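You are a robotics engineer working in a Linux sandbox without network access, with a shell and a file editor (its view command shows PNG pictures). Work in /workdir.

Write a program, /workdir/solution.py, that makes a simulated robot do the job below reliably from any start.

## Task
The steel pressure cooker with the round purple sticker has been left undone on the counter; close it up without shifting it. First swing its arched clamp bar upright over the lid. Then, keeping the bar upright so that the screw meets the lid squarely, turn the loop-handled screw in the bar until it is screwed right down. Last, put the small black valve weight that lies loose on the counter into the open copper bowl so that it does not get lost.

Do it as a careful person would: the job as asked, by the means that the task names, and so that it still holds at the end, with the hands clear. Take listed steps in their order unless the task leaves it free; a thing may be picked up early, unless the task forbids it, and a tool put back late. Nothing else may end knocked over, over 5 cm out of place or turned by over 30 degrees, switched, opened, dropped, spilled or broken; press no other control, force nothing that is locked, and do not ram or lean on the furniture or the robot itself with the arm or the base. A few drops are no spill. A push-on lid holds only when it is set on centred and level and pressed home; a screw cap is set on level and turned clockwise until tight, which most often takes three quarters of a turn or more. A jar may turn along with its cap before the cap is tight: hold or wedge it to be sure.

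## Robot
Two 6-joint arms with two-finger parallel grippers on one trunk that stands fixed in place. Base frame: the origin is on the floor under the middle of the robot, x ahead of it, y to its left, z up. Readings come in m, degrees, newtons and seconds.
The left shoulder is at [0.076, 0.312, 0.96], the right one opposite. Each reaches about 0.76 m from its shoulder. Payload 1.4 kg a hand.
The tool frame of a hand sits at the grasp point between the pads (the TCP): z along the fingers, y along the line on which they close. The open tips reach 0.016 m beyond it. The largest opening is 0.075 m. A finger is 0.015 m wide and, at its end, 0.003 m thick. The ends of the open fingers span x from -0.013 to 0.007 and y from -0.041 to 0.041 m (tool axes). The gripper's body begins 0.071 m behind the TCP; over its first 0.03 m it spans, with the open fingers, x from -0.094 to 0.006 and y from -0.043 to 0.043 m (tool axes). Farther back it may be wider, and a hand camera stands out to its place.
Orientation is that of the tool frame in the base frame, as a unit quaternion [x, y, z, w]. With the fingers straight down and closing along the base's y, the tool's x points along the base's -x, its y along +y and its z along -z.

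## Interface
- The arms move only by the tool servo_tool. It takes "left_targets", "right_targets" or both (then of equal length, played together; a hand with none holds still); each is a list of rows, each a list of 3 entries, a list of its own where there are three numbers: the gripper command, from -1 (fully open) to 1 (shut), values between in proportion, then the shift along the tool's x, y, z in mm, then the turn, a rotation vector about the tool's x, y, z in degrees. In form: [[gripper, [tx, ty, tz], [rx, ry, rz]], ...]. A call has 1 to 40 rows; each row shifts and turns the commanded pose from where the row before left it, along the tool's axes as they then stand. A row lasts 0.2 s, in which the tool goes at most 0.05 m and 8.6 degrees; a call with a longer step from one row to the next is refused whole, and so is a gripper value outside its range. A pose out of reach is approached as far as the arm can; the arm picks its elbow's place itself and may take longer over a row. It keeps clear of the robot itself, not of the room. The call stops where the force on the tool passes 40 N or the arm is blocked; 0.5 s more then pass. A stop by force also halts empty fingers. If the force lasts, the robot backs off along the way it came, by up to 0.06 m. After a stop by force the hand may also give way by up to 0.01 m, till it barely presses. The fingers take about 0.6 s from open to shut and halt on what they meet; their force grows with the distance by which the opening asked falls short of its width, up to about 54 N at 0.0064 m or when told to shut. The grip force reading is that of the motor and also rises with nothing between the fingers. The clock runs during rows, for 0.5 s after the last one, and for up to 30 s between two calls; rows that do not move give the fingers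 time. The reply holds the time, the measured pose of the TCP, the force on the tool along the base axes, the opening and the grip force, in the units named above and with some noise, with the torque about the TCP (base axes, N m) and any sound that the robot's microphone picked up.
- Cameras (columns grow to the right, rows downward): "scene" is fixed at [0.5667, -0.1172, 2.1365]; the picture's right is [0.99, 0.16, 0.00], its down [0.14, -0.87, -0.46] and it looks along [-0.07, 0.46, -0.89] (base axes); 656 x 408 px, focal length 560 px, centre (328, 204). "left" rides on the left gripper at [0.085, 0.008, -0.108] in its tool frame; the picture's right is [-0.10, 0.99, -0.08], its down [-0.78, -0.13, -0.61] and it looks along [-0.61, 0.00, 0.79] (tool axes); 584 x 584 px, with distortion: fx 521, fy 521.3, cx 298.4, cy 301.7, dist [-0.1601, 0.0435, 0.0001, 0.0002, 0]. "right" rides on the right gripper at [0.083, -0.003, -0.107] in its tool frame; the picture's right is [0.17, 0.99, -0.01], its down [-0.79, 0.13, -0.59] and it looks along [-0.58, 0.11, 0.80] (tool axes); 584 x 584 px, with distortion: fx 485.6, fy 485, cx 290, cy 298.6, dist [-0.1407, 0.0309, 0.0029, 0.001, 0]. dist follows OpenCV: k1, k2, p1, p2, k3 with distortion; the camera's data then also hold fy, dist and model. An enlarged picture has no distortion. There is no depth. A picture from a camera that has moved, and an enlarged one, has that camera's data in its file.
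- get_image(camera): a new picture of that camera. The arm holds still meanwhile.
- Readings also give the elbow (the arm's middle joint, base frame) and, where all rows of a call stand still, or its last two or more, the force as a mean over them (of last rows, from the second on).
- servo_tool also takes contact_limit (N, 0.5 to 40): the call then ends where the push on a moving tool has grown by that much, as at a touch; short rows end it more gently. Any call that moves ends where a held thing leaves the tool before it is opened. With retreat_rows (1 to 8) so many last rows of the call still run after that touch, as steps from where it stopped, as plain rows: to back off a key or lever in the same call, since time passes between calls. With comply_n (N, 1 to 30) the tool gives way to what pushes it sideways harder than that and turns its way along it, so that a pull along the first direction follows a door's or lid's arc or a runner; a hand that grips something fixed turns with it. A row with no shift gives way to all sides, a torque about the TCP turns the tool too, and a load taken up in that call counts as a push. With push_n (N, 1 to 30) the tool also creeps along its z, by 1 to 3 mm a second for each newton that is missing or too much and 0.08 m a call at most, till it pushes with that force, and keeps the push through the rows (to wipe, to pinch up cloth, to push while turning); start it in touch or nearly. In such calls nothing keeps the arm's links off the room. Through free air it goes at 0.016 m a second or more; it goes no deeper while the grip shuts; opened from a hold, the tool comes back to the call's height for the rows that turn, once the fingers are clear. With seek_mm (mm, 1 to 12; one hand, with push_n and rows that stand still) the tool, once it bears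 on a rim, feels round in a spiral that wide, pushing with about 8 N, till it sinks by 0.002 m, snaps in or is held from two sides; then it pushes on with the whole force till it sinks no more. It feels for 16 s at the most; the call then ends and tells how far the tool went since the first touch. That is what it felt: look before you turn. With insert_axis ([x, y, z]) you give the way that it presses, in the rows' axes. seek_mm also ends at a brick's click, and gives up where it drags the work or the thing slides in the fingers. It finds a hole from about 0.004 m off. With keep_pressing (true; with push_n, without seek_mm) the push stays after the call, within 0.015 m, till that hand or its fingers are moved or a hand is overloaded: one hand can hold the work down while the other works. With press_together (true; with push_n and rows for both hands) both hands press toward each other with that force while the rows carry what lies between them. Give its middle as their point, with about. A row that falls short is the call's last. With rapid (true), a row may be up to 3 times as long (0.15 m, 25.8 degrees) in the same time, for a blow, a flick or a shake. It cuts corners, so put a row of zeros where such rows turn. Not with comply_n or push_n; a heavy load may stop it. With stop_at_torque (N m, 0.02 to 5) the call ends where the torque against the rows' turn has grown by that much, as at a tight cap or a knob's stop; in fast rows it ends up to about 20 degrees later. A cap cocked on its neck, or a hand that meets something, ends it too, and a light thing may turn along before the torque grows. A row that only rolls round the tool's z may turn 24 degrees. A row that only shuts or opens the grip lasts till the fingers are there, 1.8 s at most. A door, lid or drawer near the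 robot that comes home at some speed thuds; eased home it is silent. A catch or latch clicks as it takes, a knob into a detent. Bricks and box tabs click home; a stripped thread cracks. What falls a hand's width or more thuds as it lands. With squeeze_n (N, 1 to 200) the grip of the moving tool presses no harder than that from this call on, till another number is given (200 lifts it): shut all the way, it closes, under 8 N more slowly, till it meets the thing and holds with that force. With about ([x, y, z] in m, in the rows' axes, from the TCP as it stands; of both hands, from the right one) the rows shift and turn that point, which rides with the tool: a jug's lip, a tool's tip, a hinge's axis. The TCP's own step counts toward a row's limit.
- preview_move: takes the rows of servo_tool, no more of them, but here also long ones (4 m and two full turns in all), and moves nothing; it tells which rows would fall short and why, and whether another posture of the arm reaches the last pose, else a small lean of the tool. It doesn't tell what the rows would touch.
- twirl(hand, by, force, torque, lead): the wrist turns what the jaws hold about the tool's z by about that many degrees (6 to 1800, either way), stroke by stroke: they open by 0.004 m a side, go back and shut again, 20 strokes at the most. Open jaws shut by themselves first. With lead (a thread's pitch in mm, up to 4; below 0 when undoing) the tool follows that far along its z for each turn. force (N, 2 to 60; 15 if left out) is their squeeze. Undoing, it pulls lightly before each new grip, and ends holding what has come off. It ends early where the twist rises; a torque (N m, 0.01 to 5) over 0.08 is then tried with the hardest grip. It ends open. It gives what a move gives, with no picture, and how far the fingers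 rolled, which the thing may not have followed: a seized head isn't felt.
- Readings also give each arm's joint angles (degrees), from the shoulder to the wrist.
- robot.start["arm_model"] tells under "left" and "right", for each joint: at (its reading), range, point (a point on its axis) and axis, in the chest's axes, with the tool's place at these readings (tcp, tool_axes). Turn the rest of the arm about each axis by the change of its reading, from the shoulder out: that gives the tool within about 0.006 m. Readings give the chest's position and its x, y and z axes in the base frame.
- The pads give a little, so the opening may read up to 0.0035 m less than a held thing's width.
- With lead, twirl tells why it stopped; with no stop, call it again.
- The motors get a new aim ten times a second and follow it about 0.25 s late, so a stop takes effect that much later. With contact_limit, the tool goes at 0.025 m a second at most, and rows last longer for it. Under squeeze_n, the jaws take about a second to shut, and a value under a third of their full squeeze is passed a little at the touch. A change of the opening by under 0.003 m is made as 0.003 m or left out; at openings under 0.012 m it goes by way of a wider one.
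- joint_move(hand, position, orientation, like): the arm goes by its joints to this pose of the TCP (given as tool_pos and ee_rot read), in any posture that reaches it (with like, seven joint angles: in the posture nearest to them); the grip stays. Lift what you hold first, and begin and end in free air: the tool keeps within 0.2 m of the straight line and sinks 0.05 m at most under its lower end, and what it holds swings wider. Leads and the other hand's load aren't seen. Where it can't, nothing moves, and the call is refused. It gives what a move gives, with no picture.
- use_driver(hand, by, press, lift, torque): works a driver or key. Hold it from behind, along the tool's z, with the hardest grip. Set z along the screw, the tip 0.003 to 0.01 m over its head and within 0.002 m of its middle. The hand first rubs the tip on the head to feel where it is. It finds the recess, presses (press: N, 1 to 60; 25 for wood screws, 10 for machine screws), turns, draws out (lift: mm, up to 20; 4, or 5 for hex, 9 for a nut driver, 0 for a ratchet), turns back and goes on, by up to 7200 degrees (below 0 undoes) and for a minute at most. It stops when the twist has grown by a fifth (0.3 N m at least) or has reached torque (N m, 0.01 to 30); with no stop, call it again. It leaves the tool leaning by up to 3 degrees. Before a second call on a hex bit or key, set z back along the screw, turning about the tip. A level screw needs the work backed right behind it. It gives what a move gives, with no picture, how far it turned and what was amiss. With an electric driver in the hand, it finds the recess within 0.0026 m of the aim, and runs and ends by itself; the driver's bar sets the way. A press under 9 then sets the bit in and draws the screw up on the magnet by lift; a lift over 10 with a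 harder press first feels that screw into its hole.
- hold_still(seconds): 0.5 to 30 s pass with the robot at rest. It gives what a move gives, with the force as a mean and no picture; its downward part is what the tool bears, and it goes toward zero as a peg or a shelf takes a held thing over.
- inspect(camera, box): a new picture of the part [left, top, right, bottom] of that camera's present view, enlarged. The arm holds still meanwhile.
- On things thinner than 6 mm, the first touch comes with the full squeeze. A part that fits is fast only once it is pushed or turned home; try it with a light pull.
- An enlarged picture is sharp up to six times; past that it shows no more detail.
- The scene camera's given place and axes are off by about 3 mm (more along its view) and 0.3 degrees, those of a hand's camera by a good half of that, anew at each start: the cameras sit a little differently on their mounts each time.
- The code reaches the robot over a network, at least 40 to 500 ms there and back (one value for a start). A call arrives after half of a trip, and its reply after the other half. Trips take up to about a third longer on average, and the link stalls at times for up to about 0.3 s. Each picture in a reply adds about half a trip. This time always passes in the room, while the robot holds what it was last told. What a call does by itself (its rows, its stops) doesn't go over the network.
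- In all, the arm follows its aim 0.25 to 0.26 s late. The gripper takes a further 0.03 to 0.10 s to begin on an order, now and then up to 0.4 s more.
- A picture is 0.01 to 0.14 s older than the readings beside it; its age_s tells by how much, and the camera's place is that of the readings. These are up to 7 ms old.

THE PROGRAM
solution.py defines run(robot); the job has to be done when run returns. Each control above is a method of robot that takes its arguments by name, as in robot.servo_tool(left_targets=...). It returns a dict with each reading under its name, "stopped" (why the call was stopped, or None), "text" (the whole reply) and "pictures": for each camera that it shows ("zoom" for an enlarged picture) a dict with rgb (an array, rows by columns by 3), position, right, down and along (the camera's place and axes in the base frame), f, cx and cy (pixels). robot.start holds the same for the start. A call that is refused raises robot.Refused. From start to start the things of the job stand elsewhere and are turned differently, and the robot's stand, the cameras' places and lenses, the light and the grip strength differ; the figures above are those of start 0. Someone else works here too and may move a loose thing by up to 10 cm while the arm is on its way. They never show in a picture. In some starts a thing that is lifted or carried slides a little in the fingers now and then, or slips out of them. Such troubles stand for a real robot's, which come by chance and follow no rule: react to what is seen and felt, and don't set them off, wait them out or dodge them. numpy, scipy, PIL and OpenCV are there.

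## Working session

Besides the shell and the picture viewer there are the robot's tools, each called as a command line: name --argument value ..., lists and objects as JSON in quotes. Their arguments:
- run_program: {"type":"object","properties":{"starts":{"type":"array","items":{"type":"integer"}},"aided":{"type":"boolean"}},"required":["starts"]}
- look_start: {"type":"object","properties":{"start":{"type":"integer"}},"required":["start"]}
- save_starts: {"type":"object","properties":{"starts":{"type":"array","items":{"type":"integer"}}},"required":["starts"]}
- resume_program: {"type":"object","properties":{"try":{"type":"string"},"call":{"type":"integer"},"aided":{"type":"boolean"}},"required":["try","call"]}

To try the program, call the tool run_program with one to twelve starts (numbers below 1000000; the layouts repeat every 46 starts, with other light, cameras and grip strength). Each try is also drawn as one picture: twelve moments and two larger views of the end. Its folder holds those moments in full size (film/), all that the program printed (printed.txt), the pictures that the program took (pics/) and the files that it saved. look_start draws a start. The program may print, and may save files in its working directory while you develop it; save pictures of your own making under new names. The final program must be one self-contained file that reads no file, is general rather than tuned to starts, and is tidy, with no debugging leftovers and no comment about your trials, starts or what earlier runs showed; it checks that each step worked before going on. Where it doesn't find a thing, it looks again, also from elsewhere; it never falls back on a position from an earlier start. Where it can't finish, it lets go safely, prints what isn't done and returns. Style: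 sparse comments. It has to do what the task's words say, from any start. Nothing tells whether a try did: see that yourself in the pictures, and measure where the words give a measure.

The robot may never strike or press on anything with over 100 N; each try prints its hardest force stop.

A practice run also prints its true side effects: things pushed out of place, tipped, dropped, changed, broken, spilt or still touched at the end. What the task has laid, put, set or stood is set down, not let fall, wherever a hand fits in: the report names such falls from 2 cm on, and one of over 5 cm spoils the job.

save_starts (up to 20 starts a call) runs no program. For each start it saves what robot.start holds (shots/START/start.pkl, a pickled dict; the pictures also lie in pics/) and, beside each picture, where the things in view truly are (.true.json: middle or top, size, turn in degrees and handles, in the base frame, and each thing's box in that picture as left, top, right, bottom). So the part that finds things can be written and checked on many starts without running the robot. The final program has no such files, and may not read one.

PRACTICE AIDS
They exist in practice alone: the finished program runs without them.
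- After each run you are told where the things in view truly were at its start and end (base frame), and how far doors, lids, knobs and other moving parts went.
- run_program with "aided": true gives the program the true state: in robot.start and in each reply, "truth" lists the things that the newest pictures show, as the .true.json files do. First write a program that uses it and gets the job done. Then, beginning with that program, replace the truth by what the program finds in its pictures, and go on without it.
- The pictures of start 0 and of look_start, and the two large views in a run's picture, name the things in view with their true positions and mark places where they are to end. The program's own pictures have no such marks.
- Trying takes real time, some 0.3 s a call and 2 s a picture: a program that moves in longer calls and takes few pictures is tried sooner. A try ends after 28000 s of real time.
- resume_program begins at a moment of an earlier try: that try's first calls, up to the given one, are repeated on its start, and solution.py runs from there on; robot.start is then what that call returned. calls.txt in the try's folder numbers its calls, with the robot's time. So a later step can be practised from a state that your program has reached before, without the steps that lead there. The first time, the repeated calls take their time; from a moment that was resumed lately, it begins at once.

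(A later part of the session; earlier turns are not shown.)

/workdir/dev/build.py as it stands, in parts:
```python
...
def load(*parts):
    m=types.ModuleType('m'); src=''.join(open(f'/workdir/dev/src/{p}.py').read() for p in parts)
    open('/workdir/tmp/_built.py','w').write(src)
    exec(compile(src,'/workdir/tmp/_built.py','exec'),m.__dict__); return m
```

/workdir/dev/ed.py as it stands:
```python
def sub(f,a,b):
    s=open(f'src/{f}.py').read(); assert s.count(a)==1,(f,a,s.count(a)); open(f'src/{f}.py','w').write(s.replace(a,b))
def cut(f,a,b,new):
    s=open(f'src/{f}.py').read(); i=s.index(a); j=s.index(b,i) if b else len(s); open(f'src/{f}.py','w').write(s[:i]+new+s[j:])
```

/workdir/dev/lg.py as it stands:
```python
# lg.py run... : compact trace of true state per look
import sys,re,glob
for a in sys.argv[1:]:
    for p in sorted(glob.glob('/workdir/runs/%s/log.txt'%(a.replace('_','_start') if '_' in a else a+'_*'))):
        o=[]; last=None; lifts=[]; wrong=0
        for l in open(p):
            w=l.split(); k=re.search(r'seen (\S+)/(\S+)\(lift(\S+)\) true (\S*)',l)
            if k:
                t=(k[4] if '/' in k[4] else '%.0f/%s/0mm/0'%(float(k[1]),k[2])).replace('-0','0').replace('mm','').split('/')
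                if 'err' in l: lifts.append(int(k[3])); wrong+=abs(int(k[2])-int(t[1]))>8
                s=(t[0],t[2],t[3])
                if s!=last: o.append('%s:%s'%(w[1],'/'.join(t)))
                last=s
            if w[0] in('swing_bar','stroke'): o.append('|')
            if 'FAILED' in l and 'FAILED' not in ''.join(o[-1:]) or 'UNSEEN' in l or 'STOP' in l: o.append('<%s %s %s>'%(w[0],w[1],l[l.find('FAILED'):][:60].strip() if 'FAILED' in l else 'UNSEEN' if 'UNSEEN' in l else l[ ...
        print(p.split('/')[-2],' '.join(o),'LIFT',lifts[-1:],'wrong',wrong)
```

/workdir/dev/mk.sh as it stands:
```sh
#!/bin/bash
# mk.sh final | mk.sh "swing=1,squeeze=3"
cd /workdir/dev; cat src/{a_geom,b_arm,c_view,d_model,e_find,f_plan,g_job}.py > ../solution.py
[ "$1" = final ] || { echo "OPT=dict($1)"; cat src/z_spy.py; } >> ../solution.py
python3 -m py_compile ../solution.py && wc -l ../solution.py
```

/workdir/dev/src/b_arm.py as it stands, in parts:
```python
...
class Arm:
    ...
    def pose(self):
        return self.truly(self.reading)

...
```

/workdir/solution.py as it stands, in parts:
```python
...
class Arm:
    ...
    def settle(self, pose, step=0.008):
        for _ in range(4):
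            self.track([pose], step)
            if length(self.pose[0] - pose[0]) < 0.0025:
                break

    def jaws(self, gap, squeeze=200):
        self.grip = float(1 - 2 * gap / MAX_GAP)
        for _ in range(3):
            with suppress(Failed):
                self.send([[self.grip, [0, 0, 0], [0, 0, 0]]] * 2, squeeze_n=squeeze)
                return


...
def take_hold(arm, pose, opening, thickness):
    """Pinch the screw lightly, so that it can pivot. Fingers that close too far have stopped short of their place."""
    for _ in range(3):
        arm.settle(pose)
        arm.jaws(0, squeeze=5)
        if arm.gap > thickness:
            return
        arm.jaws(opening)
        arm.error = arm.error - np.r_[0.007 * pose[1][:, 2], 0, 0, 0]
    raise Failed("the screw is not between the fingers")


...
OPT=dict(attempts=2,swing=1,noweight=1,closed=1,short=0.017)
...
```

run_program --starts '[76,30,46,40]' --aided true

```text
start 76: the program ran to its end; ended at 102 s after 45 calls; force stops 0; side effects: none; picture: runs/049_start76/film.png
truly, at the start (base frame, m): yoke of the sixth steel pressure cooker from the l middle [0.614, -0.031, 1.081], turned to 70.0 degrees (shut 0.0, open 70.0); clamp screw of the sixth steel pressure cooker fro middle [0.566, -0.096, 1.111], turned to 1023.1 degrees (shut 0.0, open 1080.0); pressure cooker valve weight middle [0.514, 0.208, 0.961], turned 94.0 degrees; copper weighing bowl middle [0.718, 0.385, 0.977], turned 43.0 degrees; left stock cupboard door middle [0.493, 0.23, 0.539], turned to 0.0 degrees (shut 0.0, open 108.0); right stock cupboard door middle [0.541, -0.241, 0.539], turned to 0.0 degrees (shut 0.0, open 108.0); clamp spindle of the sixth steel pressure cooker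 f middle [0.597, -0.054, 1.092], slid to 0.015 (shut 0.0, open 0.017)
truly, at the end (base frame, m): yoke of the sixth steel pressure cooker from the l middle [0.662, 0.038, 1.144], turned to 1.2 degrees (shut 0.0, open 70.0); clamp screw of the sixth steel pressure cooker fro middle [0.661, 0.036, 1.23], turned to 1008.7 degrees (shut 0.0, open 1080.0); pressure cooker valve weight middle [0.514, 0.208, 0.961], turned 94.0 degrees; copper weighing bowl middle [0.718, 0.385, 0.977], turned 43.0 degrees; clamp spindle of the sixth steel pressure cooker f middle [0.662, 0.037, 1.174], slid to 0.0148 (shut 0.0, open 0.017); pressure cooker lid middle [0.663, 0.039, 1.12], turned -39.0 degrees; steel pressure cooker middle [0.663, 0.039, 1.025], turned -39.0 degrees
truly, parts that move: yoke of the sixth steel pressure cooker from the l turns from 0 (shut) to 70 (open) degrees: 70 at the start, 1.2 to 70 on the way, 1.2 at the end; clamp screw of the sixth steel pressure cooker fro turns from 0 (shut) to 1080 (open) degrees: 1023.1 at the start, 1008.4 to 1023.1 on the way, 1008.7 at the end; left stock cupboard door turns from 0 (shut) to 108 (open) degrees: 0 at the start, 0 to 0 on the way, 0 at the end; right stock cupboard door turns from 0 (shut) to 108 (open) degrees: 0 at the start, 0 to 0 on the way, 0 at the end; clamp spindle of the sixth steel pressure cooker f slides from 0 (shut) to 17 (open) mm: 15 at the start, 14.8 to 15 on the way, 14.8 at the end
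Not done as asked: the cooker is closed, but the valve weight slipped and fell into the bowl.
END 1/1009/4mm/-3 cpu 35

start 30: the program ran to its end; ended at 91 s after 44 calls; force stops 0; side effects: none; picture: runs/049_start30/film.png
truly, at the start (base frame, m): yoke of the sixth steel pressure cooker from the l middle [0.614, -0.031, 1.081], turned to 70.0 degrees (shut 0.0, open 70.0); clamp screw of the sixth steel pressure cooker fro middle [0.566, -0.096, 1.111], turned to 1023.1 degrees (shut 0.0, open 1080.0); pressure cooker valve weight middle [0.514, 0.208, 0.961], turned 94.0 degrees; copper weighing bowl middle [0.718, 0.385, 0.977], turned 43.0 degrees; left stock cupboard door middle [0.493, 0.23, 0.539], turned to 0.0 degrees (shut 0.0, open 108.0); right stock cupboard door middle [0.541, -0.241, 0.539], turned to 0.0 degrees (shut 0.0, open 108.0); clamp spindle of the sixth steel pressure cooker f middle [0.597, -0.054, 1.092], slid to 0.015 (shut 0.0, open 0.017)
truly, at the end (base frame, m): yoke of the sixth steel pressure cooker from the l middle [0.662, 0.038, 1.144], turned to 0.8 degrees (shut 0.0, open 70.0); clamp screw of the sixth steel pressure cooker fro middle [0.662, 0.037, 1.23], turned to 1009.6 degrees (shut 0.0, open 1080.0); pressure cooker valve weight middle [0.514, 0.208, 0.961], turned 94.0 degrees; copper weighing bowl middle [0.718, 0.385, 0.977], turned 43.0 degrees; clamp spindle of the sixth steel pressure cooker f middle [0.662, 0.037, 1.174], slid to 0.0148 (shut 0.0, open 0.017); pressure cooker lid middle [0.663, 0.039, 1.12], turned -38.0 degrees; steel pressure cooker middle [0.663, 0.039, 1.025], turned -38.0 degrees
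truly, parts that move: yoke of the sixth steel pressure cooker from the l turns from 0 (shut) to 70 (open) degrees: 70 at the start, 0.8 to 70 on the way, 0.8 at the end; clamp screw of the sixth steel pressure cooker fro turns from 0 (shut) to 1080 (open) degrees: 1023.1 at the start, 1009.6 to 1023.1 on the way, 1009.6 at the end; left stock cupboard door turns from 0 (shut) to 108 (open) degrees: 0 at the start, 0 to 0 on the way, 0 at the end; right stock cupboard door turns from 0 (shut) to 108 (open) degrees: 0 at the start, 0 to 0 on the way, 0 at the end; clamp spindle of the sixth steel pressure cooker f slides from 0 (shut) to 17 (open) mm: 15 at the start, 14.8 to 15 on the way, 14.8 at the end
Not done as asked: the cooker is closed, but the valve weight slipped and fell into the bowl.
END 1/1010/4mm/-2 cpu 34

start 46: the program ran to its end; ended at 91 s after 46 calls; force stops 0; side effects: none; picture: runs/049_start46/film.png
truly, at the start (base frame, m): yoke of the sixth steel pressure cooker from the l middle [0.619, 0.235, 1.083], turned to 70.0 degrees (shut 0.0, open 70.0); clamp screw of the sixth steel pressure cooker fro middle [0.546, 0.201, 1.112], turned to 1023.1 degrees (shut 0.0, open 1080.0); pressure cooker valve weight middle [0.519, 0.372, 0.962], turned 104.0 degrees; copper weighing bowl middle [0.612, 0.61, 0.978], turned -168.0 degrees; clamp spindle of the sixth steel pressure cooker f middle [0.593, 0.223, 1.093], slid to 0.015 (shut 0.0, open 0.017)
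truly, at the end (base frame, m): yoke of the sixth steel pressure cooker from the l middle [0.7, 0.272, 1.145], turned to 0.0 degrees (shut 0.0, open 70.0); clamp screw of the sixth steel pressure cooker fro middle [0.7, 0.272, 1.231], turned to 1010.8 degrees (shut 0.0, open 1080.0); pressure cooker valve weight middle [0.519, 0.372, 0.962], turned 104.0 degrees; copper weighing bowl middle [0.612, 0.61, 0.978], turned -168.0 degrees; clamp spindle of the sixth steel pressure cooker f middle [0.7, 0.272, 1.176], slid to 0.0149 (shut 0.0, open 0.017); pressure cooker lid middle [0.7, 0.272, 1.121], turned -63.0 degrees
truly, parts that move: yoke of the sixth steel pressure cooker from the l turns from 0 (shut) to 70 (open) degrees: 70 at the start, -0 to 70 on the way, 0 at the end; clamp screw of the sixth steel pressure cooker fro turns from 0 (shut) to 1080 (open) degrees: 1023.1 at the start, 1010.8 to 1023.1 on the way, 1010.8 at the end; clamp spindle of the sixth steel pressure cooker f slides from 0 (shut) to 17 (open) mm: 15 at the start, 14.9 to 15 on the way, 14.9 at the end
Not done as asked: the cooker is closed, but the valve weight slipped and fell into the bowl.
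END 0/1011/1mm/2 cpu 37

start 40: the program ran to its end; ended at 101 s after 42 calls; force stops 0; side effects: none; picture: runs/049_start40/film.png
truly, at the start (base frame, m): yoke of the sixth steel pressure cooker from the l middle [0.666, -0.03, 0.973], turned to 70.0 degrees (shut 0.0, open 70.0); clamp screw of the sixth steel pressure cooker fro middle [0.61, -0.077, 1.0], turned to 1023.1 degrees (shut 0.0, open 1080.0); pressure cooker valve weight middle [0.678, 0.244, 0.864], turned 137.0 degrees; copper weighing bowl middle [0.798, 0.31, 0.879], turned 134.0 degrees; clamp spindle of the sixth steel pressure cooker f middle [0.646, -0.047, 0.982], slid to 0.0136 (shut 0.0, open 0.016); gift card middle [0.561, 0.686, 0.855], turned -4.0 degrees; steel pressure cooker middle [0.728, 0.022, 0.922], turned -50.0 degrees; pressure cooker lid middle [0.728, 0.022, 1.008], turned -50.0 degrees; coin middle [0.747, 0.576, 0.856], turned 96.0 degrees
truly, at the end (base frame, m): yoke of the sixth steel pressure cooker from the l middle [0.721, 0.019, 1.03], turned to 1.4 degrees (shut 0.0, open 70.0); clamp screw of the sixth steel pressure cooker fro middle [0.719, 0.018, 1.108], turned to 999.5 degrees (shut 0.0, open 1080.0); pressure cooker valve weight middle [0.678, 0.244, 0.864], turned 137.0 degrees; copper weighing bowl middle [0.798, 0.31, 0.879], turned 134.0 degrees
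truly, parts that move: yoke of the sixth steel pressure cooker from the l turns from 0 (shut) to 70 (open) degrees: 70 at the start, 1.4 to 70 on the way, 1.4 at the end; clamp screw of the sixth steel pressure cooker fro turns from 0 (shut) to 1080 (open) degrees: 1023.1 at the start, 999.3 to 1023.1 on the way, 999.5 at the end; clamp spindle of the sixth steel pressure cooker f slides from 0 (shut) to 16 (open) mm: 13.6 at the start, 13.3 to 13.6 on the way, 13.3 at the end; counter kettle bail turns from 0 (shut) to 70 (open) degrees: 0 at the start, 0 to 0 on the way, 0 at the end
Not done as asked: the cooker is closed, but the valve weight slipped and fell into the bowl.
END 1/1000/6mm/-4 cpu 36
```

```bash
cd /workdir/dev; python3 lg.py 049 | sed 's/topped in row[^>]*//g' | cut -c1-260; cat >> src/z_spy.py <<'E'
if OPT.get('short'):
    _th=take_hold
    def take_hold(arm,pose,*a):
        arm.error=arm.error+np.r_[OPT['short']*pose[1][:,2],0,0,0]; _th(arm,pose,*a)
E
./mk.sh "attempts=2,swing=1,noweight=1,closed=1,short=0.017"
```

```text
049_start30 15:70/1023/0/0 26:70/1011/1/2 28:59/1010/1/2 30:39/1010/2/0 32:19/1010/2/0 34:7/1010/4/-1 36:1/1010/4/-2 | LIFT [1] wrong 0
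049_start40 14:70/1023/0/0 26:70/1000/0/2 28:61/1000/1/2 30:39/1000/1/2 32:22/1000/2/0 34:1/1000/6/-4 | LIFT [2] wrong 1
049_start46 14:70/1023/0/0 26:68/1011/1/3 28:58/1011/2/3 30:42/1011/1/3 32:21/1011/1/2 34:7/1011/1/2 36:2/1011/1/2 38:0/1011/1/2 | LIFT [27] wrong 0
049_start76 15:70/1023/0/0 29:60/1008/1/1 31:39/1009/1/-1 33:20/1009/2/-1 35:7/1009/4/-3 37:1/1009/4/-3 | LIFT [10] wrong 1
1658 ../solution.py
```

run_program --starts '[1087,33]' --aided true

```text
start 1087: the program ran to its end; ended at 148 s after 65 calls; force stops 0; side effects: none; picture: runs/050_start1087/film.png
truly, at the start (base frame, m): yoke of the sixth steel pressure cooker from the l middle [0.621, 0.07, 0.999], turned to 70.0 degrees (shut 0.0, open 70.0); clamp screw of the sixth steel pressure cooker fro middle [0.564, 0.118, 1.026], turned to 1023.1 degrees (shut 0.0, open 1080.0); pressure cooker valve weight middle [0.687, 0.212, 0.889], turned -75.0 degrees; copper weighing bowl middle [0.782, 0.297, 0.904], turned -93.0 degrees; clamp spindle of the sixth steel pressure cooker f middle [0.601, 0.087, 1.009], slid to 0.0138 (shut 0.0, open 0.016); steel pressure cooker middle [0.684, 0.017, 0.948], turned -130.0 degrees; right stock cupboard door middle [0.545, -0.235, 0.501], turned to 0.0 degrees (shut 0.0, open 108.0); pressure cooker lid middle [0.684, 0.017, 1.035], turned -130.0 degrees; left stock cupboard door middle [0.537, 0.201, 0.501], turned to 0.0 degrees (shut 0.0, open 108.0); gift card middle [0.578, 0.703, 0.88], turned -9.0 degrees
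truly, at the end (base frame, m): yoke of the sixth steel pressure cooker from the l middle [0.617, 0.065, 0.999], turned to 70.0 degrees (shut 0.0, open 70.0); clamp screw of the sixth steel pressure cooker fro middle [0.557, 0.109, 1.026], turned to 1046.3 degrees (shut 0.0, open 1080.0); pressure cooker valve weight middle [0.687, 0.212, 0.889], turned -75.0 degrees; copper weighing bowl middle [0.782, 0.297, 0.904], turned -93.0 degrees; clamp spindle of the sixth steel pressure cooker f middle [0.595, 0.081, 1.009], slid to 0.0141 (shut 0.0, open 0.016)
truly, parts that move: yoke of the sixth steel pressure cooker from the l turns from 0 (shut) to 70 (open) degrees: 70 at the start, 21.4 to 70 on the way, 70 at the end; clamp screw of the sixth steel pressure cooker fro turns from 0 (shut) to 1080 (open) degrees: 1023.1 at the start, 1023.1 to 1046.3 on the way, 1046.3 at the end; clamp spindle of the sixth steel pressure cooker f slides from 0 (shut) to 16 (open) mm: 13.8 at the start, 13.8 to 14.1 on the way, 14.1 at the end; right stock cupboard door turns from 0 (shut) to 108 (open) degrees: 0 at the start, 0 to 0 on the way, 0 at the end; left stock cupboard door turns from 0 (shut) to 108 (open) degrees: 0 at the start, 0 to 0 on the way, 0 at the end; shop scale tare button slides from 0 (shut) to 2 (open) mm: -0 at the start, -0 to -0 on the way, -0 at the end
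Trouble: the screw has slipped from the fingers
Trouble: the screw has slipped from the fingers
Not done: the cooker is not closed, and the valve weight is not in the bowl.
END 70/1046/0mm/4 cpu 45

start 33: the program ran to its end; ended at 115 s after 55 calls; force stops 0; side effects: none; picture: runs/050_start33/film.png
truly, at the start (base frame, m): yoke of the sixth steel pressure cooker from the l middle [0.494, -0.443, 0.984], turned to 70.0 degrees (shut 0.0, open 70.0); clamp screw of the sixth steel pressure cooker fro middle [0.504, -0.371, 1.011], turned to 1023.1 degrees (shut 0.0, open 1080.0); pressure cooker valve weight middle [0.559, -0.345, 0.875], turned 97.0 degrees; copper weighing bowl middle [0.723, -0.471, 0.89], turned 36.0 degrees; steel pressure cooker middle [0.484, -0.524, 0.933], turned 173.0 degrees; pressure cooker lid middle [0.484, -0.524, 1.019], turned 173.0 degrees; clamp spindle of the sixth steel pressure cooker f middle [0.498, -0.418, 0.993], slid to 0.0136 (shut 0.0, open 0.016); right stock cupboard door middle [0.212, -0.604, 0.494], turned to 0.0 degrees (shut 0.0, open 108.0); ink pad middle [0.385, -0.894, 0.874], turned -133.0 degrees; guarantee card middle [0.276, -0.968, 0.867], turned -43.0 degrees
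truly, at the end (base frame, m): yoke of the sixth steel pressure cooker from the l middle [0.484, -0.523, 1.041], turned to 0.0 degrees (shut 0.0, open 70.0); clamp screw of the sixth steel pressure cooker fro middle [0.484, -0.523, 1.118], turned to 1023.1 degrees (shut 0.0, open 1080.0); pressure cooker valve weight middle [0.559, -0.345, 0.875], turned 97.0 degrees; copper weighing bowl middle [0.723, -0.471, 0.89], turned 36.0 degrees; pressure cooker lid middle [0.484, -0.523, 1.019], turned 172.0 degrees; steel pressure cooker middle [0.484, -0.523, 0.933], turned 172.0 degrees
truly, parts that move: yoke of the sixth steel pressure cooker from the l turns from 0 (shut) to 70 (open) degrees: 70 at the start, -0 to 70 on the way, 0 at the end; clamp screw of the sixth steel pressure cooker fro turns from 0 (shut) to 1080 (open) degrees: 1023.1 at the start, 1023.1 to 1023.1 on the way, 1023.1 at the end; clamp spindle of the sixth steel pressure cooker f slides from 0 (shut) to 16 (open) mm: 13.6 at the start, 13.6 to 13.6 on the way, 13.6 at the end; right stock cupboard door turns from 0 (shut) to 108 (open) degrees: 0 at the start, 0 to 0 on the way, 0 at the end; shop scale tare button slides from 0 (shut) to 2 (open) mm: -0 at the start, -0 to -0 on the way, -0 at the end
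Not done as asked: the cooker is closed, but the valve weight slipped and fell into the bowl.
END 0/1023/1mm/0 cpu 36
```

```bash
cd /workdir/dev; python3 lg.py 050 | sed 's/<[a-z_]* [0-9]* FAILED[^>]*>//g;s/topped in row[^>]*//g' | cut -c1-400; python3 - <<'E'
import pickle,numpy as np
for r in ('050_start1087','050_start33'):
    S=pickle.load(open(f'../runs/{r}/sent.pkl','rb'))
    print(r,*['%d:%.1f/%s'%(s['n'],s['gap']*1e3,s.get('force')) for s in S if s['grip']==1 and 'swing' in s['tag']])
E
```

```text
050_start1087 14:70/1023/0/0 27:62/1023/4/-3 29:40/1024/4/-2 <STOP 30 >  |  47:70/1026/1/7  |  LIFT [2] wrong 0
050_start33 14:70/1023/0/0 37:59/1023/1/-1 39:39/1023/1/0 41:22/1023/1/0 43:7/1023/1/0 45:2/1023/1/0 47:0/1023/1/0 | LIFT [14] wrong 0
050_start1087 21:8.6/4.1 24:15.6/5.5 26:15.6/6.6 28:15.6/6.1 30:8.9/10.2 31:8.6/6.5 56:15.6/3.4 58:11.0/6.7
050_start33 28:0.0/40.1 31:0.0/0.0 34:7.7/35.0 36:7.7/35.3 38:7.7/35.1 40:7.7/34.8 42:7.7/35.3 44:7.7/34.9 46:7.7/34.7
```

```bash
cd /workdir/dev; python3 - <<'E'
from ed import *
sub('g_job','''    for _ in range(3):
        arm.settle(pose)
        arm.jaws(0, squeeze=5)''','''    for deeper in (0, 0.011):
        arm.error = arm.error - np.r_[deeper * pose[1][:, 2], 0, 0, 0]
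        arm.settle(pose)
        arm.jaws(0, squeeze=5)''')
sub('g_job','''        arm.error = arm.error - np.r_[0.007 * pose[1][:, 2], 0, 0, 0]
''','')
E
./mk.sh final; awk 'length>120' ../solution.py; python3 -m pyflakes ../solution.py 2>&1 | head; cp ../solution.py ../tmp/solution_051.py
```

```text
1568 ../solution.py
python3.13: No module named pyflakes
```

run_program --starts '[1087,1088,1093,1094,1095,1096,1097,1098,1099,1100,1101,1102]'

```text
start 1087: the program ran to its end; ended at 362 s after 218 calls; force stops 0; side effects: pressure cooker valve weight was let fall 2 cm into its place; picture: runs/051_start1087/film.png
truly, at the start (base frame, m): yoke of the sixth steel pressure cooker from the l middle [0.621, 0.07, 0.999], turned to 70.0 degrees (shut 0.0, open 70.0); clamp screw of the sixth steel pressure cooker fro middle [0.564, 0.118, 1.026], turned to 1023.1 degrees (shut 0.0, open 1080.0); pressure cooker valve weight middle [0.687, 0.212, 0.889], turned -75.0 degrees; copper weighing bowl middle [0.782, 0.297, 0.904], turned -93.0 degrees; clamp spindle of the sixth steel pressure cooker f middle [0.601, 0.087, 1.009], slid to 0.0138 (shut 0.0, open 0.016); steel pressure cooker middle [0.684, 0.017, 0.948], turned -130.0 degrees; right stock cupboard door middle [0.545, -0.235, 0.501], turned to 0.0 degrees (shut 0.0, open 108.0); pressure cooker lid middle [0.684, 0.017, 1.035], turned -130.0 degrees; left stock cupboard door middle [0.537, 0.201, 0.501], turned to 0.0 degrees (shut 0.0, open 108.0); gift card middle [0.578, 0.703, 0.88], turned -9.0 degrees
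truly, at the end (base frame, m): yoke of the sixth steel pressure cooker from the l middle [0.689, 0.015, 1.057], turned to 0.0 degrees (shut 0.0, open 70.0); clamp screw of the sixth steel pressure cooker fro middle [0.689, 0.015, 1.122], turned to 0.3 degrees (shut 0.0, open 1080.0); pressure cooker valve weight middle [0.801, 0.27, 0.89], turned 148.0 degrees; copper weighing bowl middle [0.78, 0.296, 0.904], turned -94.0 degrees
truly, parts that move: yoke of the sixth steel pressure cooker from the l turns from 0 (shut) to 70 (open) degrees: 70 at the start, -0 to 70 on the way, 0 at the end; clamp screw of the sixth steel pressure cooker fro turns from 0 (shut) to 1080 (open) degrees: 1023.1 at the start, 0.3 to 1023.4 on the way, 0.3 at the end; clamp spindle of the sixth steel pressure cooker f slides from 0 (shut) to 16 (open) mm: 13.8 at the start, 0 to 13.8 on the way, 0 at the end; right stock cupboard door turns from 0 (shut) to 108 (open) degrees: 0 at the start, 0 to 0 on the way, 0 at the end; left stock cupboard door turns from 0 (shut) to 108 (open) degrees: 0 at the start, 0 to 0 on the way, 0 at the end; shop scale tare button slides from 0 (shut) to 2 (open) mm: -0 at the start, -0 to -0 on the way, -0 at the end; counter kettle bail turns from 0 (shut) to 70 (open) degrees: -0 at the start, -0 to -0 on the way, -0 at the end; card reader enter key slides from 0 (shut) to 2 (open) mm: -0 at the start, -0 to -0 on the way, -0 at the end
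Done: the cooker is closed and the valve weight is in the bowl.

start 1088: the program ran to its end; ended at 449 s after 236 calls; force stops 0; side effects: none; picture: runs/051_start1088/film.png
truly, at the start (base frame, m): yoke of the sixth steel pressure cooker from the l middle [0.614, -0.031, 1.081], turned to 70.0 degrees (shut 0.0, open 70.0); clamp screw of the sixth steel pressure cooker fro middle [0.566, -0.096, 1.111], turned to 1023.1 degrees (shut 0.0, open 1080.0); pressure cooker valve weight middle [0.514, 0.208, 0.961], turned 94.0 degrees; copper weighing bowl middle [0.718, 0.385, 0.977], turned 43.0 degrees; left stock cupboard door middle [0.493, 0.23, 0.539], turned to 0.0 degrees (shut 0.0, open 108.0); right stock cupboard door middle [0.541, -0.241, 0.539], turned to 0.0 degrees (shut 0.0, open 108.0); clamp spindle of the sixth steel pressure cooker f middle [0.597, -0.054, 1.092], slid to 0.015 (shut 0.0, open 0.017)
truly, at the end (base frame, m): yoke of the sixth steel pressure cooker from the l middle [0.662, 0.039, 1.144], turned to 0.0 degrees (shut 0.0, open 70.0); clamp screw of the sixth steel pressure cooker fro middle [0.662, 0.039, 1.215], turned to -0.0 degrees (shut 0.0, open 1080.0); pressure cooker valve weight middle [0.725, 0.389, 0.963], turned 116.0 degrees; copper weighing bowl middle [0.718, 0.385, 0.977], turned 43.0 degrees
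truly, parts that move: yoke of the sixth steel pressure cooker from the l turns from 0 (shut) to 70 (open) degrees: 70 at the start, -0 to 70 on the way, 0 at the end; clamp screw of the sixth steel pressure cooker fro turns from 0 (shut) to 1080 (open) degrees: 1023.1 at the start, -0 to 1023.1 on the way, -0 at the end; left stock cupboard door turns from 0 (shut) to 108 (open) degrees: 0 at the start, 0 to 0 on the way, 0 at the end; right stock cupboard door turns from 0 (shut) to 108 (open) degrees: 0 at the start, 0 to 0 on the way, 0 at the end; clamp spindle of the sixth steel pressure cooker f slides from 0 (shut) to 17 (open) mm: 15 at the start, 0 to 15 on the way, -0 at the end; shop scale tare button slides from 0 (shut) to 2 (open) mm: -0 at the start, -0 to -0 on the way, -0 at the end; card reader enter key slides from 0 (shut) to 2 (open) mm: -0 at the start, -0 to -0 on the way, -0 at the end
Done: the cooker is closed and the valve weight is in the bowl.

start 1093: the program ran to its end; ended at 444 s after 282 calls; force stops 0; side effects: none; picture: runs/051_start1093/film.png
truly, at the start (base frame, m): yoke of the sixth steel pressure cooker from the l middle [0.591, 0.249, 1.059], turned to 70.0 degrees (shut 0.0, open 70.0); clamp screw of the sixth steel pressure cooker fro middle [0.528, 0.2, 1.088], turned to 1023.1 degrees (shut 0.0, open 1080.0); pressure cooker valve weight middle [0.674, 0.461, 0.941], turned -178.0 degrees; copper weighing bowl middle [0.478, 0.56, 0.957], turned 0.0 degrees; coin middle [0.294, 0.787, 0.932], turned -44.0 degrees; gift card middle [0.063, 0.752, 0.932], turned 36.0 degrees; coin middle [0.319, 0.82, 0.932], turned -44.0 degrees; clamp spindle of the sixth steel pressure cooker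 f middle [0.569, 0.231, 1.069], slid to 0.0148 (shut 0.0, open 0.017)
truly, at the end (base frame, m): yoke of the sixth steel pressure cooker from the l middle [0.659, 0.304, 1.121], turned to 0.0 degrees (shut 0.0, open 70.0); clamp screw of the sixth steel pressure cooker fro middle [0.659, 0.304, 1.191], turned to 0.0 degrees (shut 0.0, open 1080.0); pressure cooker valve weight middle [0.485, 0.573, 0.943], turned 158.0 degrees; copper weighing bowl middle [0.485, 0.57, 0.957], turned 1.0 degrees; coin middle [0.294, 0.787, 0.932], turned -44.0 degrees; clamp spindle of the sixth steel pressure cooker f middle [0.659, 0.304, 1.136], slid to -0.0 (shut 0.0, open 0.017); gift card middle [0.063, 0.752, 0.932], turned 36.0 degrees; pressure cooker lid middle [0.659, 0.304, 1.097], turned -53.0 degrees
truly, parts that move: yoke of the sixth steel pressure cooker from the l turns from 0 (shut) to 70 (open) degrees: 70 at the start, -0 to 70 on the way, 0 at the end; clamp screw of the sixth steel pressure cooker fro turns from 0 (shut) to 1080 (open) degrees: 1023.1 at the start, -0 to 1023.1 on the way, 0 at the end; clamp spindle of the sixth steel pressure cooker f slides from 0 (shut) to 17 (open) mm: 14.8 at the start, -0 to 14.8 on the way, -0 at the end; shop scale tare button slides from 0 (shut) to 2 (open) mm: -0 at the start, -0 to -0 on the way, -0 at the end
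Trouble: the weight is not where it was
Trouble: the weight is not where it was
Trouble: stopped in row 5 (left hand): the held thing left the tool; the commanded pose is now the measured one
Done: the cooker is closed and the valve weight is in the bowl.

start 1094: the program ran to its end; ended at 397 s after 234 calls; force stops 0; side effects: none; picture: runs/051_start1094/film.png
truly, at the start (base frame, m): yoke of the sixth steel pressure cooker from the l middle [0.559, -0.078, 1.049], turned to 70.0 degrees (shut 0.0, open 70.0); clamp screw of the sixth steel pressure cooker fro middle [0.481, -0.085, 1.078], turned to 1023.1 degrees (shut 0.0, open 1080.0); pressure cooker valve weight middle [0.699, 0.141, 0.932], turned -101.0 degrees; copper weighing bowl middle [0.75, 0.253, 0.948], turned 4.0 degrees; clamp spindle of the sixth steel pressure cooker f middle [0.531, -0.081, 1.059], slid to 0.0146 (shut 0.0, open 0.017); right stock cupboard door middle [0.478, -0.301, 0.521], turned to 0.0 degrees (shut 0.0, open 108.0); left stock cupboard door middle [0.513, 0.159, 0.521], turned to 0.0 degrees (shut 0.0, open 108.0); steel pressure cooker middle [0.646, -0.07, 0.994], turned -85.0 degrees; gift card middle [0.605, 0.685, 0.922], turned -14.0 degrees; coin middle [0.779, 0.532, 0.923], turned -94.0 degrees
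truly, at the end (base frame, m): yoke of the sixth steel pressure cooker from the l middle [0.648, -0.069, 1.11], turned to 0.0 degrees (shut 0.0, open 70.0); clamp screw of the sixth steel pressure cooker fro middle [0.648, -0.069, 1.179], turned to -0.0 degrees (shut 0.0, open 1080.0); pressure cooker valve weight middle [0.757, 0.248, 0.934], turned -74.0 degrees; copper weighing bowl middle [0.749, 0.254, 0.948], turned 2.0 degrees; clamp spindle of the sixth steel pressure cooker f middle [0.648, -0.069, 1.125], slid to -0.0 (shut 0.0, open 0.017); pressure cooker lid middle [0.648, -0.069, 1.086], turned -86.0 degrees; steel pressure cooker middle [0.648, -0.069, 0.994], turned -86.0 degrees
truly, parts that move: yoke of the sixth steel pressure cooker from the l turns from 0 (shut) to 70 (open) degrees: 70 at the start, -0 to 70 on the way, 0 at the end; clamp screw of the sixth steel pressure cooker fro turns from 0 (shut) to 1080 (open) degrees: 1023.1 at the start, -0 to 1023.1 on the way, -0 at the end; clamp spindle of the sixth steel pressure cooker f slides from 0 (shut) to 17 (open) mm: 14.6 at the start, 0 to 14.6 on the way, -0 at the end; right stock cupboard door turns from 0 (shut) to 108 (open) degrees: 0 at the start, 0 to 0 on the way, 0 at the end; left stock cupboard door turns from 0 (shut) to 108 (open) degrees: 0 at the start, 0 to 0 on the way, 0 at the end; counter kettle bail turns from 0 (shut) to 70 (open) degrees: 0 at the start, 0 to 0 on the way, 0 at the end; shop scale tare button slides from 0 (shut) to 2 (open) mm: -0 at the start, -0 to -0 on the way, -0 at the end; card reader enter key slides from 0 (shut) to 2 (open) mm: -0 at the start, -0 to -0 on the way, -0 at the end
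Done: the cooker is closed and the valve weight is in the bowl.

start 1095: the program ran to its end; ended at 447 s after 264 calls; force stops 0; side effects: none; picture: runs/051_start1095/film.png
truly, at the start (base frame, m): yoke of the sixth steel pressure cooker from the l middle [0.663, 0.094, 1.076], turned to 70.0 degrees (shut 0.0, open 70.0); clamp screw of the sixth steel pressure cooker fro middle [0.585, 0.075, 1.105], turned to 1023.1 degrees (shut 0.0, open 1080.0); pressure cooker valve weight middle [0.603, 0.324, 0.956], turned 112.0 degrees; copper weighing bowl middle [0.643, 0.457, 0.972], turned -21.0 degrees
truly, at the end (base frame, m): yoke of the sixth steel pressure cooker from the l middle [0.75, 0.114, 1.139], turned to 0.0 degrees (shut 0.0, open 70.0); clamp screw of the sixth steel pressure cooker fro middle [0.75, 0.114, 1.209], turned to 0.0 degrees (shut 0.0, open 1080.0); pressure cooker valve weight middle [0.646, 0.458, 0.958], turned 125.0 degrees; copper weighing bowl middle [0.643, 0.457, 0.972], turned -21.0 degrees
truly, parts that move: yoke of the sixth steel pressure cooker from the l turns from 0 (shut) to 70 (open) degrees: 70 at the start, -0 to 70 on the way, 0 at the end; clamp screw of the sixth steel pressure cooker fro turns from 0 (shut) to 1080 (open) degrees: 1023.1 at the start, -0 to 1023.1 on the way, 0 at the end; clamp spindle of the sixth steel pressure cooker f slides from 0 (shut) to 17 (open) mm: 15 at the start, 0 to 15 on the way, -0 at the end; shop scale tare button slides from 0 (shut) to 2 (open) mm: -0 at the start, -0 to -0 on the way, -0 at the end
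Trouble: the bar does not stay upright
Done: the cooker is closed and the valve weight is in the bowl.

start 1096: the program ran to its end; ended at 467 s after 285 calls; force stops 0; side effects: pressure cooker valve weight was let fall 3 cm into its place; picture: runs/051_start1096/film.png
truly, at the start (base frame, m): yoke of the sixth steel pressure cooker from the l middle [0.538, -0.051, 1.099], turned to 70.0 degrees (shut 0.0, open 70.0); clamp screw of the sixth steel pressure cooker fro middle [0.492, 0.016, 1.129], turned to 1023.1 degrees (shut 0.0, open 1080.0); pressure cooker valve weight middle [0.446, 0.065, 0.977], turned 148.0 degrees; copper weighing bowl middle [0.714, 0.07, 0.994], turned 15.0 degrees; clamp spindle of the sixth steel pressure cooker f middle [0.522, -0.027, 1.109], slid to 0.0152 (shut 0.0, open 0.018)
truly, at the end (base frame, m): yoke of the sixth steel pressure cooker from the l middle [0.59, -0.126, 1.162], turned to 0.0 degrees (shut 0.0, open 70.0); clamp screw of the sixth steel pressure cooker fro middle [0.59, -0.126, 1.234], turned to 0.0 degrees (shut 0.0, open 1080.0); pressure cooker valve weight middle [0.7, 0.08, 0.979], turned 74.0 degrees; copper weighing bowl middle [0.708, 0.074, 0.994], turned 17.0 degrees; clamp spindle of the sixth steel pressure cooker f middle [0.59, -0.126, 1.178], slid to -0.0 (shut 0.0, open 0.018); pressure cooker lid middle [0.59, -0.126, 1.138], turned -147.0 degrees; steel pressure cooker middle [0.59, -0.126, 1.042], turned -147.0 degrees
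truly, parts that move: yoke of the sixth steel pressure cooker from the l turns from 0 (shut) to 70 (open) degrees: 70 at the start, -0 to 70 on the way, 0 at the end; clamp screw of the sixth steel pressure cooker fro turns from 0 (shut) to 1080 (open) degrees: 1023.1 at the start, -0 to 1023.2 on the way, 0 at the end; clamp spindle of the sixth steel pressure cooker f slides from 0 (shut) to 18 (open) mm: 15.2 at the start, 0 to 15.2 on the way, -0 at the end; counter kettle bail turns from 0 (shut) to 70 (open) degrees: -0 at the start, -0 to -0 on the way, -0 at the end; card reader enter key slides from 0 (shut) to 2 (open) mm: -0 at the start, -0 to -0 on the way, -0 at the end; shop scale tare button slides from 0 (shut) to 2 (open) mm: -0 at the start, -0 to -0 on the way, -0 at the end; left stock cupboard door turns from 0 (shut) to 108 (open) degrees: 0 at the start, 0 to 0 on the way, 0 at the end
Trouble: the bowl is not where it was
Done: the cooker is closed and the valve weight is in the bowl.

start 1097: the program ran to its end; ended at 373 s after 233 calls; force stops 0; side effects: pressure cooker valve weight was let fall 3 cm into its place; picture: runs/051_start1097/film.png
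truly, at the start (base frame, m): yoke of the sixth steel pressure cooker from the l middle [0.587, -0.105, 0.991], turned to 70.0 degrees (shut 0.0, open 70.0); clamp screw of the sixth steel pressure cooker fro middle [0.541, -0.047, 1.018], turned to 1023.1 degrees (shut 0.0, open 1080.0); pressure cooker valve weight middle [0.634, 0.025, 0.881], turned -43.0 degrees; copper weighing bowl middle [0.788, 0.129, 0.896], turned 145.0 degrees; steel pressure cooker middle [0.638, -0.169, 0.94], turned -142.0 degrees; clamp spindle of the sixth steel pressure cooker f middle [0.571, -0.085, 1.0], slid to 0.0137 (shut 0.0, open 0.016); pressure cooker lid middle [0.638, -0.169, 1.026], turned -142.0 degrees; gift card middle [0.62, 0.522, 0.872], turned -16.0 degrees; coin middle [0.779, 0.374, 0.873], turned -96.0 degrees; right stock cupboard door middle [0.476, -0.399, 0.496], turned to 0.0 degrees (shut 0.0, open 108.0); coin middle [0.818, 0.375, 0.873], turned -96.0 degrees; card reader enter key middle [0.812, 0.418, 0.896], slid to -0.0 (shut 0.0, open 0.002); ink pad middle [0.794, -0.524, 0.88], turned -96.0 degrees; card reader cancel key middle [0.811, 0.45, 0.896], slid to -0.0 (shut 0.0, open 0.002); top left unit drawer middle [0.762, 0.517, 0.755], slid to 0.0 (shut 0.0, open 0.458)
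truly, at the end (base frame, m): yoke of the sixth steel pressure cooker from the l middle [0.637, -0.168, 1.048], turned to 0.0 degrees (shut 0.0, open 70.0); clamp screw of the sixth steel pressure cooker fro middle [0.637, -0.168, 1.113], turned to 0.0 degrees (shut 0.0, open 1080.0); pressure cooker valve weight middle [0.802, 0.134, 0.883], turned -154.0 degrees; copper weighing bowl middle [0.784, 0.132, 0.896], turned 144.0 degrees; clamp spindle of the sixth steel pressure cooker f middle [0.637, -0.168, 1.062], slid to -0.0 (shut 0.0, open 0.016); pressure cooker lid middle [0.637, -0.168, 1.026], turned -142.0 degrees
truly, parts that move: yoke of the sixth steel pressure cooker from the l turns from 0 (shut) to 70 (open) degrees: 70 at the start, -0 to 70 on the way, 0 at the end; clamp screw of the sixth steel pressure cooker fro turns from 0 (shut) to 1080 (open) degrees: 1023.1 at the start, -0 to 1023.1 on the way, 0 at the end; clamp spindle of the sixth steel pressure cooker f slides from 0 (shut) to 16 (open) mm: 13.7 at the start, -0 to 13.7 on the way, -0 at the end; right stock cupboard door turns from 0 (shut) to 108 (open) degrees: 0 at the start, 0 to 0 on the way, 0 at the end; card reader enter key slides from 0 (shut) to 2 (open) mm: -0 at the start, -0 to -0 on the way, -0 at the end; card reader cancel key slides from 0 (shut) to 2 (open) mm: -0 at the start, -0 to -0 on the way, -0 at the end; top left unit drawer slides from 0 (shut) to 458 (open) mm: 0 at the start, 0 to 0 on the way, 0 at the end; shop scale tare button slides from 0 (shut) to 2 (open) mm: -0 at the start, -0 to -0 on the way, -0 at the end
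Done: the cooker is closed and the valve weight is in the bowl.

start 1098: the program ran to its end; ended at 383 s after 223 calls; force stops 0; side effects: pressure cooker valve weight was let fall 2 cm into its place; picture: runs/051_start1098/film.png
truly, at the start (base frame, m): yoke of the sixth steel pressure cooker from the l middle [0.666, -0.03, 0.973], turned to 70.0 degrees (shut 0.0, open 70.0); clamp screw of the sixth steel pressure cooker fro middle [0.61, -0.077, 1.0], turned to 1023.1 degrees (shut 0.0, open 1080.0); pressure cooker valve weight middle [0.678, 0.244, 0.864], turned 137.0 degrees; copper weighing bowl middle [0.798, 0.31, 0.879], turned 134.0 degrees; clamp spindle of the sixth steel pressure cooker f middle [0.646, -0.047, 0.982], slid to 0.0136 (shut 0.0, open 0.016); gift card middle [0.561, 0.686, 0.855], turned -4.0 degrees; steel pressure cooker middle [0.728, 0.022, 0.922], turned -50.0 degrees; pressure cooker lid middle [0.728, 0.022, 1.008], turned -50.0 degrees; coin middle [0.747, 0.576, 0.856], turned 96.0 degrees
truly, at the end (base frame, m): yoke of the sixth steel pressure cooker from the l middle [0.725, 0.022, 1.03], turned to 0.0 degrees (shut 0.0, open 70.0); clamp screw of the sixth steel pressure cooker fro middle [0.725, 0.022, 1.094], turned to 0.0 degrees (shut 0.0, open 1080.0); pressure cooker valve weight middle [0.794, 0.315, 0.866], turned 139.0 degrees; copper weighing bowl middle [0.794, 0.312, 0.879], turned 131.0 degrees
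truly, parts that move: yoke of the sixth steel pressure cooker from the l turns from 0 (shut) to 70 (open) degrees: 70 at the start, -0 to 70 on the way, 0 at the end; clamp screw of the sixth steel pressure cooker fro turns from 0 (shut) to 1080 (open) degrees: 1023.1 at the start, -0 to 1023.1 on the way, 0 at the end; clamp spindle of the sixth steel pressure cooker f slides from 0 (shut) to 16 (open) mm: 13.6 at the start, -0 to 13.6 on the way, -0 at the end; shop scale tare button slides from 0 (shut) to 2 (open) mm: -0 at the start, -0 to -0 on the way, -0 at the end; counter kettle bail turns from 0 (shut) to 70 (open) degrees: 0 at the start, 0 to 0 on the way, 0 at the end; left stock cupboard door turns from 0 (shut) to 108 (open) degrees: 0 at the start, 0 to 0 on the way, 0 at the end; top left unit drawer slides from 0 (shut) to 456 (open) mm: 0 at the start, 0 to 0 on the way, 0 at the end
Done: the cooker is closed and the valve weight is in the bowl.

start 1099: the program ran to its end; ended at 354 s after 229 calls; force stops 0; side effects: none; picture: runs/051_start1099/film.png
truly, at the start (base frame, m): yoke of the sixth steel pressure cooker from the l middle [0.52, 0.319, 1.075], turned to 70.0 degrees (shut 0.0, open 70.0); clamp screw of the sixth steel pressure cooker fro middle [0.503, 0.241, 1.103], turned to 1023.1 degrees (shut 0.0, open 1080.0); pressure cooker valve weight middle [0.435, 0.598, 0.956], turned -33.0 degrees; copper weighing bowl middle [0.374, 0.722, 0.972], turned -53.0 degrees; steel pressure cooker middle [0.538, 0.406, 1.019], turned -12.0 degrees; pressure cooker lid middle [0.538, 0.406, 1.113], turned -12.0 degrees; clamp spindle of the sixth steel pressure cooker f middle [0.514, 0.292, 1.085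], slid to 0.0148 (shut 0.0, open 0.017)
truly, at the end (base frame, m): yoke of the sixth steel pressure cooker from the l middle [0.535, 0.403, 1.136], turned to 0.0 degrees (shut 0.0, open 70.0); clamp screw of the sixth steel pressure cooker fro middle [0.535, 0.403, 1.206], turned to 2.1 degrees (shut 0.0, open 1080.0); pressure cooker valve weight middle [0.376, 0.719, 0.958], turned -14.0 degrees; copper weighing bowl middle [0.374, 0.722, 0.972], turned -53.0 degrees; clamp spindle of the sixth steel pressure cooker f middle [0.535, 0.403, 1.151], slid to 0.0 (shut 0.0, open 0.017); pressure cooker lid middle [0.536, 0.403, 1.113], turned -13.0 degrees; steel pressure cooker middle [0.535, 0.403, 1.019], turned -13.0 degrees
truly, parts that move: yoke of the sixth steel pressure cooker from the l turns from 0 (shut) to 70 (open) degrees: 70 at the start, -0 to 70 on the way, 0 at the end; clamp screw of the sixth steel pressure cooker fro turns from 0 (shut) to 1080 (open) degrees: 1023.1 at the start, 2.1 to 1023.1 on the way, 2.1 at the end; clamp spindle of the sixth steel pressure cooker f slides from 0 (shut) to 17 (open) mm: 14.8 at the start, 0 to 14.8 on the way, 0 at the end; shop scale tare button slides from 0 (shut) to 2 (open) mm: -0 at the start, -0 to -0 on the way, -0 at the end; card reader enter key slides from 0 (shut) to 2 (open) mm: -0 at the start, -0 to -0 on the way, -0 at the end; card reader five key slides from 0 (shut) to 2 (open) mm: -0 at the start, -0 to -0 on the way, -0 at the end; card reader cancel key slides from 0 (shut) to 2 (open) mm: -0 at the start, -0 to -0 on the way, -0 at the end; top left unit drawer slides from 0 (shut) to 494 (open) mm: 0 at the start, 0 to 0 on the way, 0 at the end
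Done: the cooker is closed and the valve weight is in the bowl.

start 1100: the program ran to its end; ended at 505 s after 269 calls; force stops 0; side effects: none; picture: runs/051_start1100/film.png
truly, at the start (base frame, m): yoke of the sixth steel pressure cooker from the l middle [0.629, 0.33, 1.091], turned to 70.0 degrees (shut 0.0, open 70.0); clamp screw of the sixth steel pressure cooker fro middle [0.548, 0.341, 1.121], turned to 1023.1 degrees (shut 0.0, open 1080.0); pressure cooker valve weight middle [0.751, 0.469, 0.968], turned 86.0 degrees; copper weighing bowl middle [0.549, 0.687, 0.985], turned 59.0 degrees; clamp spindle of the sixth steel pressure cooker f middle [0.6, 0.334, 1.101], slid to 0.0153 (shut 0.0, open 0.018); left stock cupboard door middle [0.447, 0.388, 0.539], turned to 0.0 degrees (shut 0.0, open 108.0); steel pressure cooker middle [0.719, 0.317, 1.034], turned -98.0 degrees
truly, at the end (base frame, m): yoke of the sixth steel pressure cooker from the l middle [0.721, 0.319, 1.155], turned to 0.0 degrees (shut 0.0, open 70.0); clamp screw of the sixth steel pressure cooker fro middle [0.721, 0.319, 1.227], turned to 0.0 degrees (shut 0.0, open 1080.0); pressure cooker valve weight middle [0.56, 0.692, 0.971], turned 96.0 degrees; copper weighing bowl middle [0.549, 0.686, 0.985], turned 59.0 degrees
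truly, parts that move: yoke of the sixth steel pressure cooker from the l turns from 0 (shut) to 70 (open) degrees: 70 at the start, -0 to 70 on the way, 0 at the end; clamp screw of the sixth steel pressure cooker fro turns from 0 (shut) to 1080 (open) degrees: 1023.1 at the start, -0 to 1023.1 on the way, 0 at the end; clamp spindle of the sixth steel pressure cooker f slides from 0 (shut) to 18 (open) mm: 15.3 at the start, -0 to 15.3 on the way, -0 at the end; left stock cupboard door turns from 0 (shut) to 108 (open) degrees: 0 at the start, 0 to 0 on the way, 0 at the end; counter kettle bail turns from 0 (shut) to 70 (open) degrees: 0 at the start, 0 to 0 on the way, 0 at the end; shop scale tare button slides from 0 (shut) to 2 (open) mm: -0 at the start, -0 to -0 on the way, -0 at the end; card reader enter key slides from 0 (shut) to 2 (open) mm: -0 at the start, -0 to -0 on the way, -0 at the end; card reader five key slides from 0 (shut) to 2 (open) mm: -0 at the start, -0 to -0 on the way, -0 at the end
Done: the cooker is closed and the valve weight is in the bowl.

start 1101: the program ran to its end; ended at 413 s after 239 calls; force stops 0; side effects: pressure cooker valve weight was let fall 2 cm into its place; picture: runs/051_start1101/film.png
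truly, at the start (base frame, m): yoke of the sixth steel pressure cooker from the l middle [0.545, 0.112, 1.108], turned to 70.0 degrees (shut 0.0, open 70.0); clamp screw of the sixth steel pressure cooker fro middle [0.492, 0.048, 1.138], turned to 1023.1 degrees (shut 0.0, open 1080.0); pressure cooker valve weight middle [0.58, 0.502, 0.985], turned -54.0 degrees; copper weighing bowl middle [0.739, 0.459, 1.002], turned 122.0 degrees; clamp spindle of the sixth steel pressure cooker f middle [0.526, 0.089, 1.119], slid to 0.0153 (shut 0.0, open 0.018); steel pressure cooker middle [0.603, 0.183, 1.051], turned -39.0 degrees; pressure cooker lid middle [0.603, 0.183, 1.148], turned -39.0 degrees
truly, at the end (base frame, m): yoke of the sixth steel pressure cooker from the l middle [0.6, 0.181, 1.173], turned to 0.0 degrees (shut 0.0, open 70.0); clamp screw of the sixth steel pressure cooker fro middle [0.6, 0.181, 1.245], turned to -0.0 degrees (shut 0.0, open 1080.0); pressure cooker valve weight middle [0.731, 0.457, 0.988], turned -55.0 degrees; copper weighing bowl middle [0.734, 0.458, 1.002], turned 123.0 degrees; clamp spindle of the sixth steel pressure cooker f middle [0.6, 0.181, 1.188], slid to -0.0 (shut 0.0, open 0.018); pressure cooker lid middle [0.6, 0.181, 1.148], turned -39.0 degrees; steel pressure cooker middle [0.6, 0.181, 1.051], turned -39.0 degrees
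truly, parts that move: yoke of the sixth steel pressure cooker from the l turns from 0 (shut) to 70 (open) degrees: 70 at the start, -0 to 70 on the way, 0 at the end; clamp screw of the sixth steel pressure cooker fro turns from 0 (shut) to 1080 (open) degrees: 1023.1 at the start, -0 to 1023.1 on the way, -0 at the end; clamp spindle of the sixth steel pressure cooker f slides from 0 (shut) to 18 (open) mm: 15.3 at the start, 0 to 15.3 on the way, -0 at the end; shop scale tare button slides from 0 (shut) to 2 (open) mm: -0 at the start, -0 to -0 on the way, -0 at the end; card reader enter key slides from 0 (shut) to 2 (open) mm: -0 at the start, -0 to -0 on the way, -0 at the end; card reader five key slides from 0 (shut) to 2 (open) mm: -0 at the start, -0 to -0 on the way, -0 at the end
Done: the cooker is closed and the valve weight is in the bowl.

start 1102: the program ran to its end; ended at 452 s after 233 calls; force stops 0; side effects: pressure cooker valve weight was let fall 3 cm into its place; picture: runs/051_start1102/film.png
truly, at the start (base frame, m): yoke of the sixth steel pressure cooker from the l middle [0.649, 0.088, 1.1], turned to 70.0 degrees (shut 0.0, open 70.0); clamp screw of the sixth steel pressure cooker fro middle [0.596, 0.151, 1.129], turned to 1023.1 degrees (shut 0.0, open 1080.0); pressure cooker valve weight middle [0.586, 0.105, 0.978], turned 136.0 degrees; copper weighing bowl middle [0.771, 0.369, 0.994], turned 98.0 degrees; right stock cupboard door middle [0.562, -0.264, 0.55], turned to 0.0 degrees (shut 0.0, open 108.0); left stock cupboard door middle [0.528, 0.215, 0.55], turned to 0.0 degrees (shut 0.0, open 108.0); clamp spindle of the sixth steel pressure cooker f middle [0.631, 0.11, 1.11], slid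 to 0.0152 (shut 0.0, open 0.018)
truly, at the end (base frame, m): yoke of the sixth steel pressure cooker from the l middle [0.712, 0.02, 1.163], turned to 0.0 degrees (shut 0.0, open 70.0); clamp screw of the sixth steel pressure cooker fro middle [0.712, 0.021, 1.235], turned to 0.0 degrees (shut 0.0, open 1080.0); pressure cooker valve weight middle [0.77, 0.368, 0.98], turned 175.0 degrees; copper weighing bowl middle [0.767, 0.37, 0.994], turned 98.0 degrees
truly, parts that move: yoke of the sixth steel pressure cooker from the l turns from 0 (shut) to 70 (open) degrees: 70 at the start, -0 to 70 on the way, 0 at the end; clamp screw of the sixth steel pressure cooker fro turns from 0 (shut) to 1080 (open) degrees: 1023.1 at the start, -0 to 1023.3 on the way, 0 at the end; right stock cupboard door turns from 0 (shut) to 108 (open) degrees: 0 at the start, 0 to 0 on the way, 0 at the end; left stock cupboard door turns from 0 (shut) to 108 (open) degrees: 0 at the start, 0 to 0 on the way, 0 at the end; clamp spindle of the sixth steel pressure cooker f slides from 0 (shut) to 18 (open) mm: 15.2 at the start, -0 to 15.2 on the way, -0 at the end; shop scale tare button slides from 0 (shut) to 2 (open) mm: -0 at the start, -0 to -0 on the way, -0 at the end; card reader enter key slides from 0 (shut) to 2 (open) mm: -0 at the start, -0 to -0 on the way, -0 at the end; card reader five key slides from 0 (shut) to 2 (open) mm: -0 at the start, -0 to -0 on the way, -0 at the end
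Done: the cooker is closed and the valve weight is in the bowl.
```

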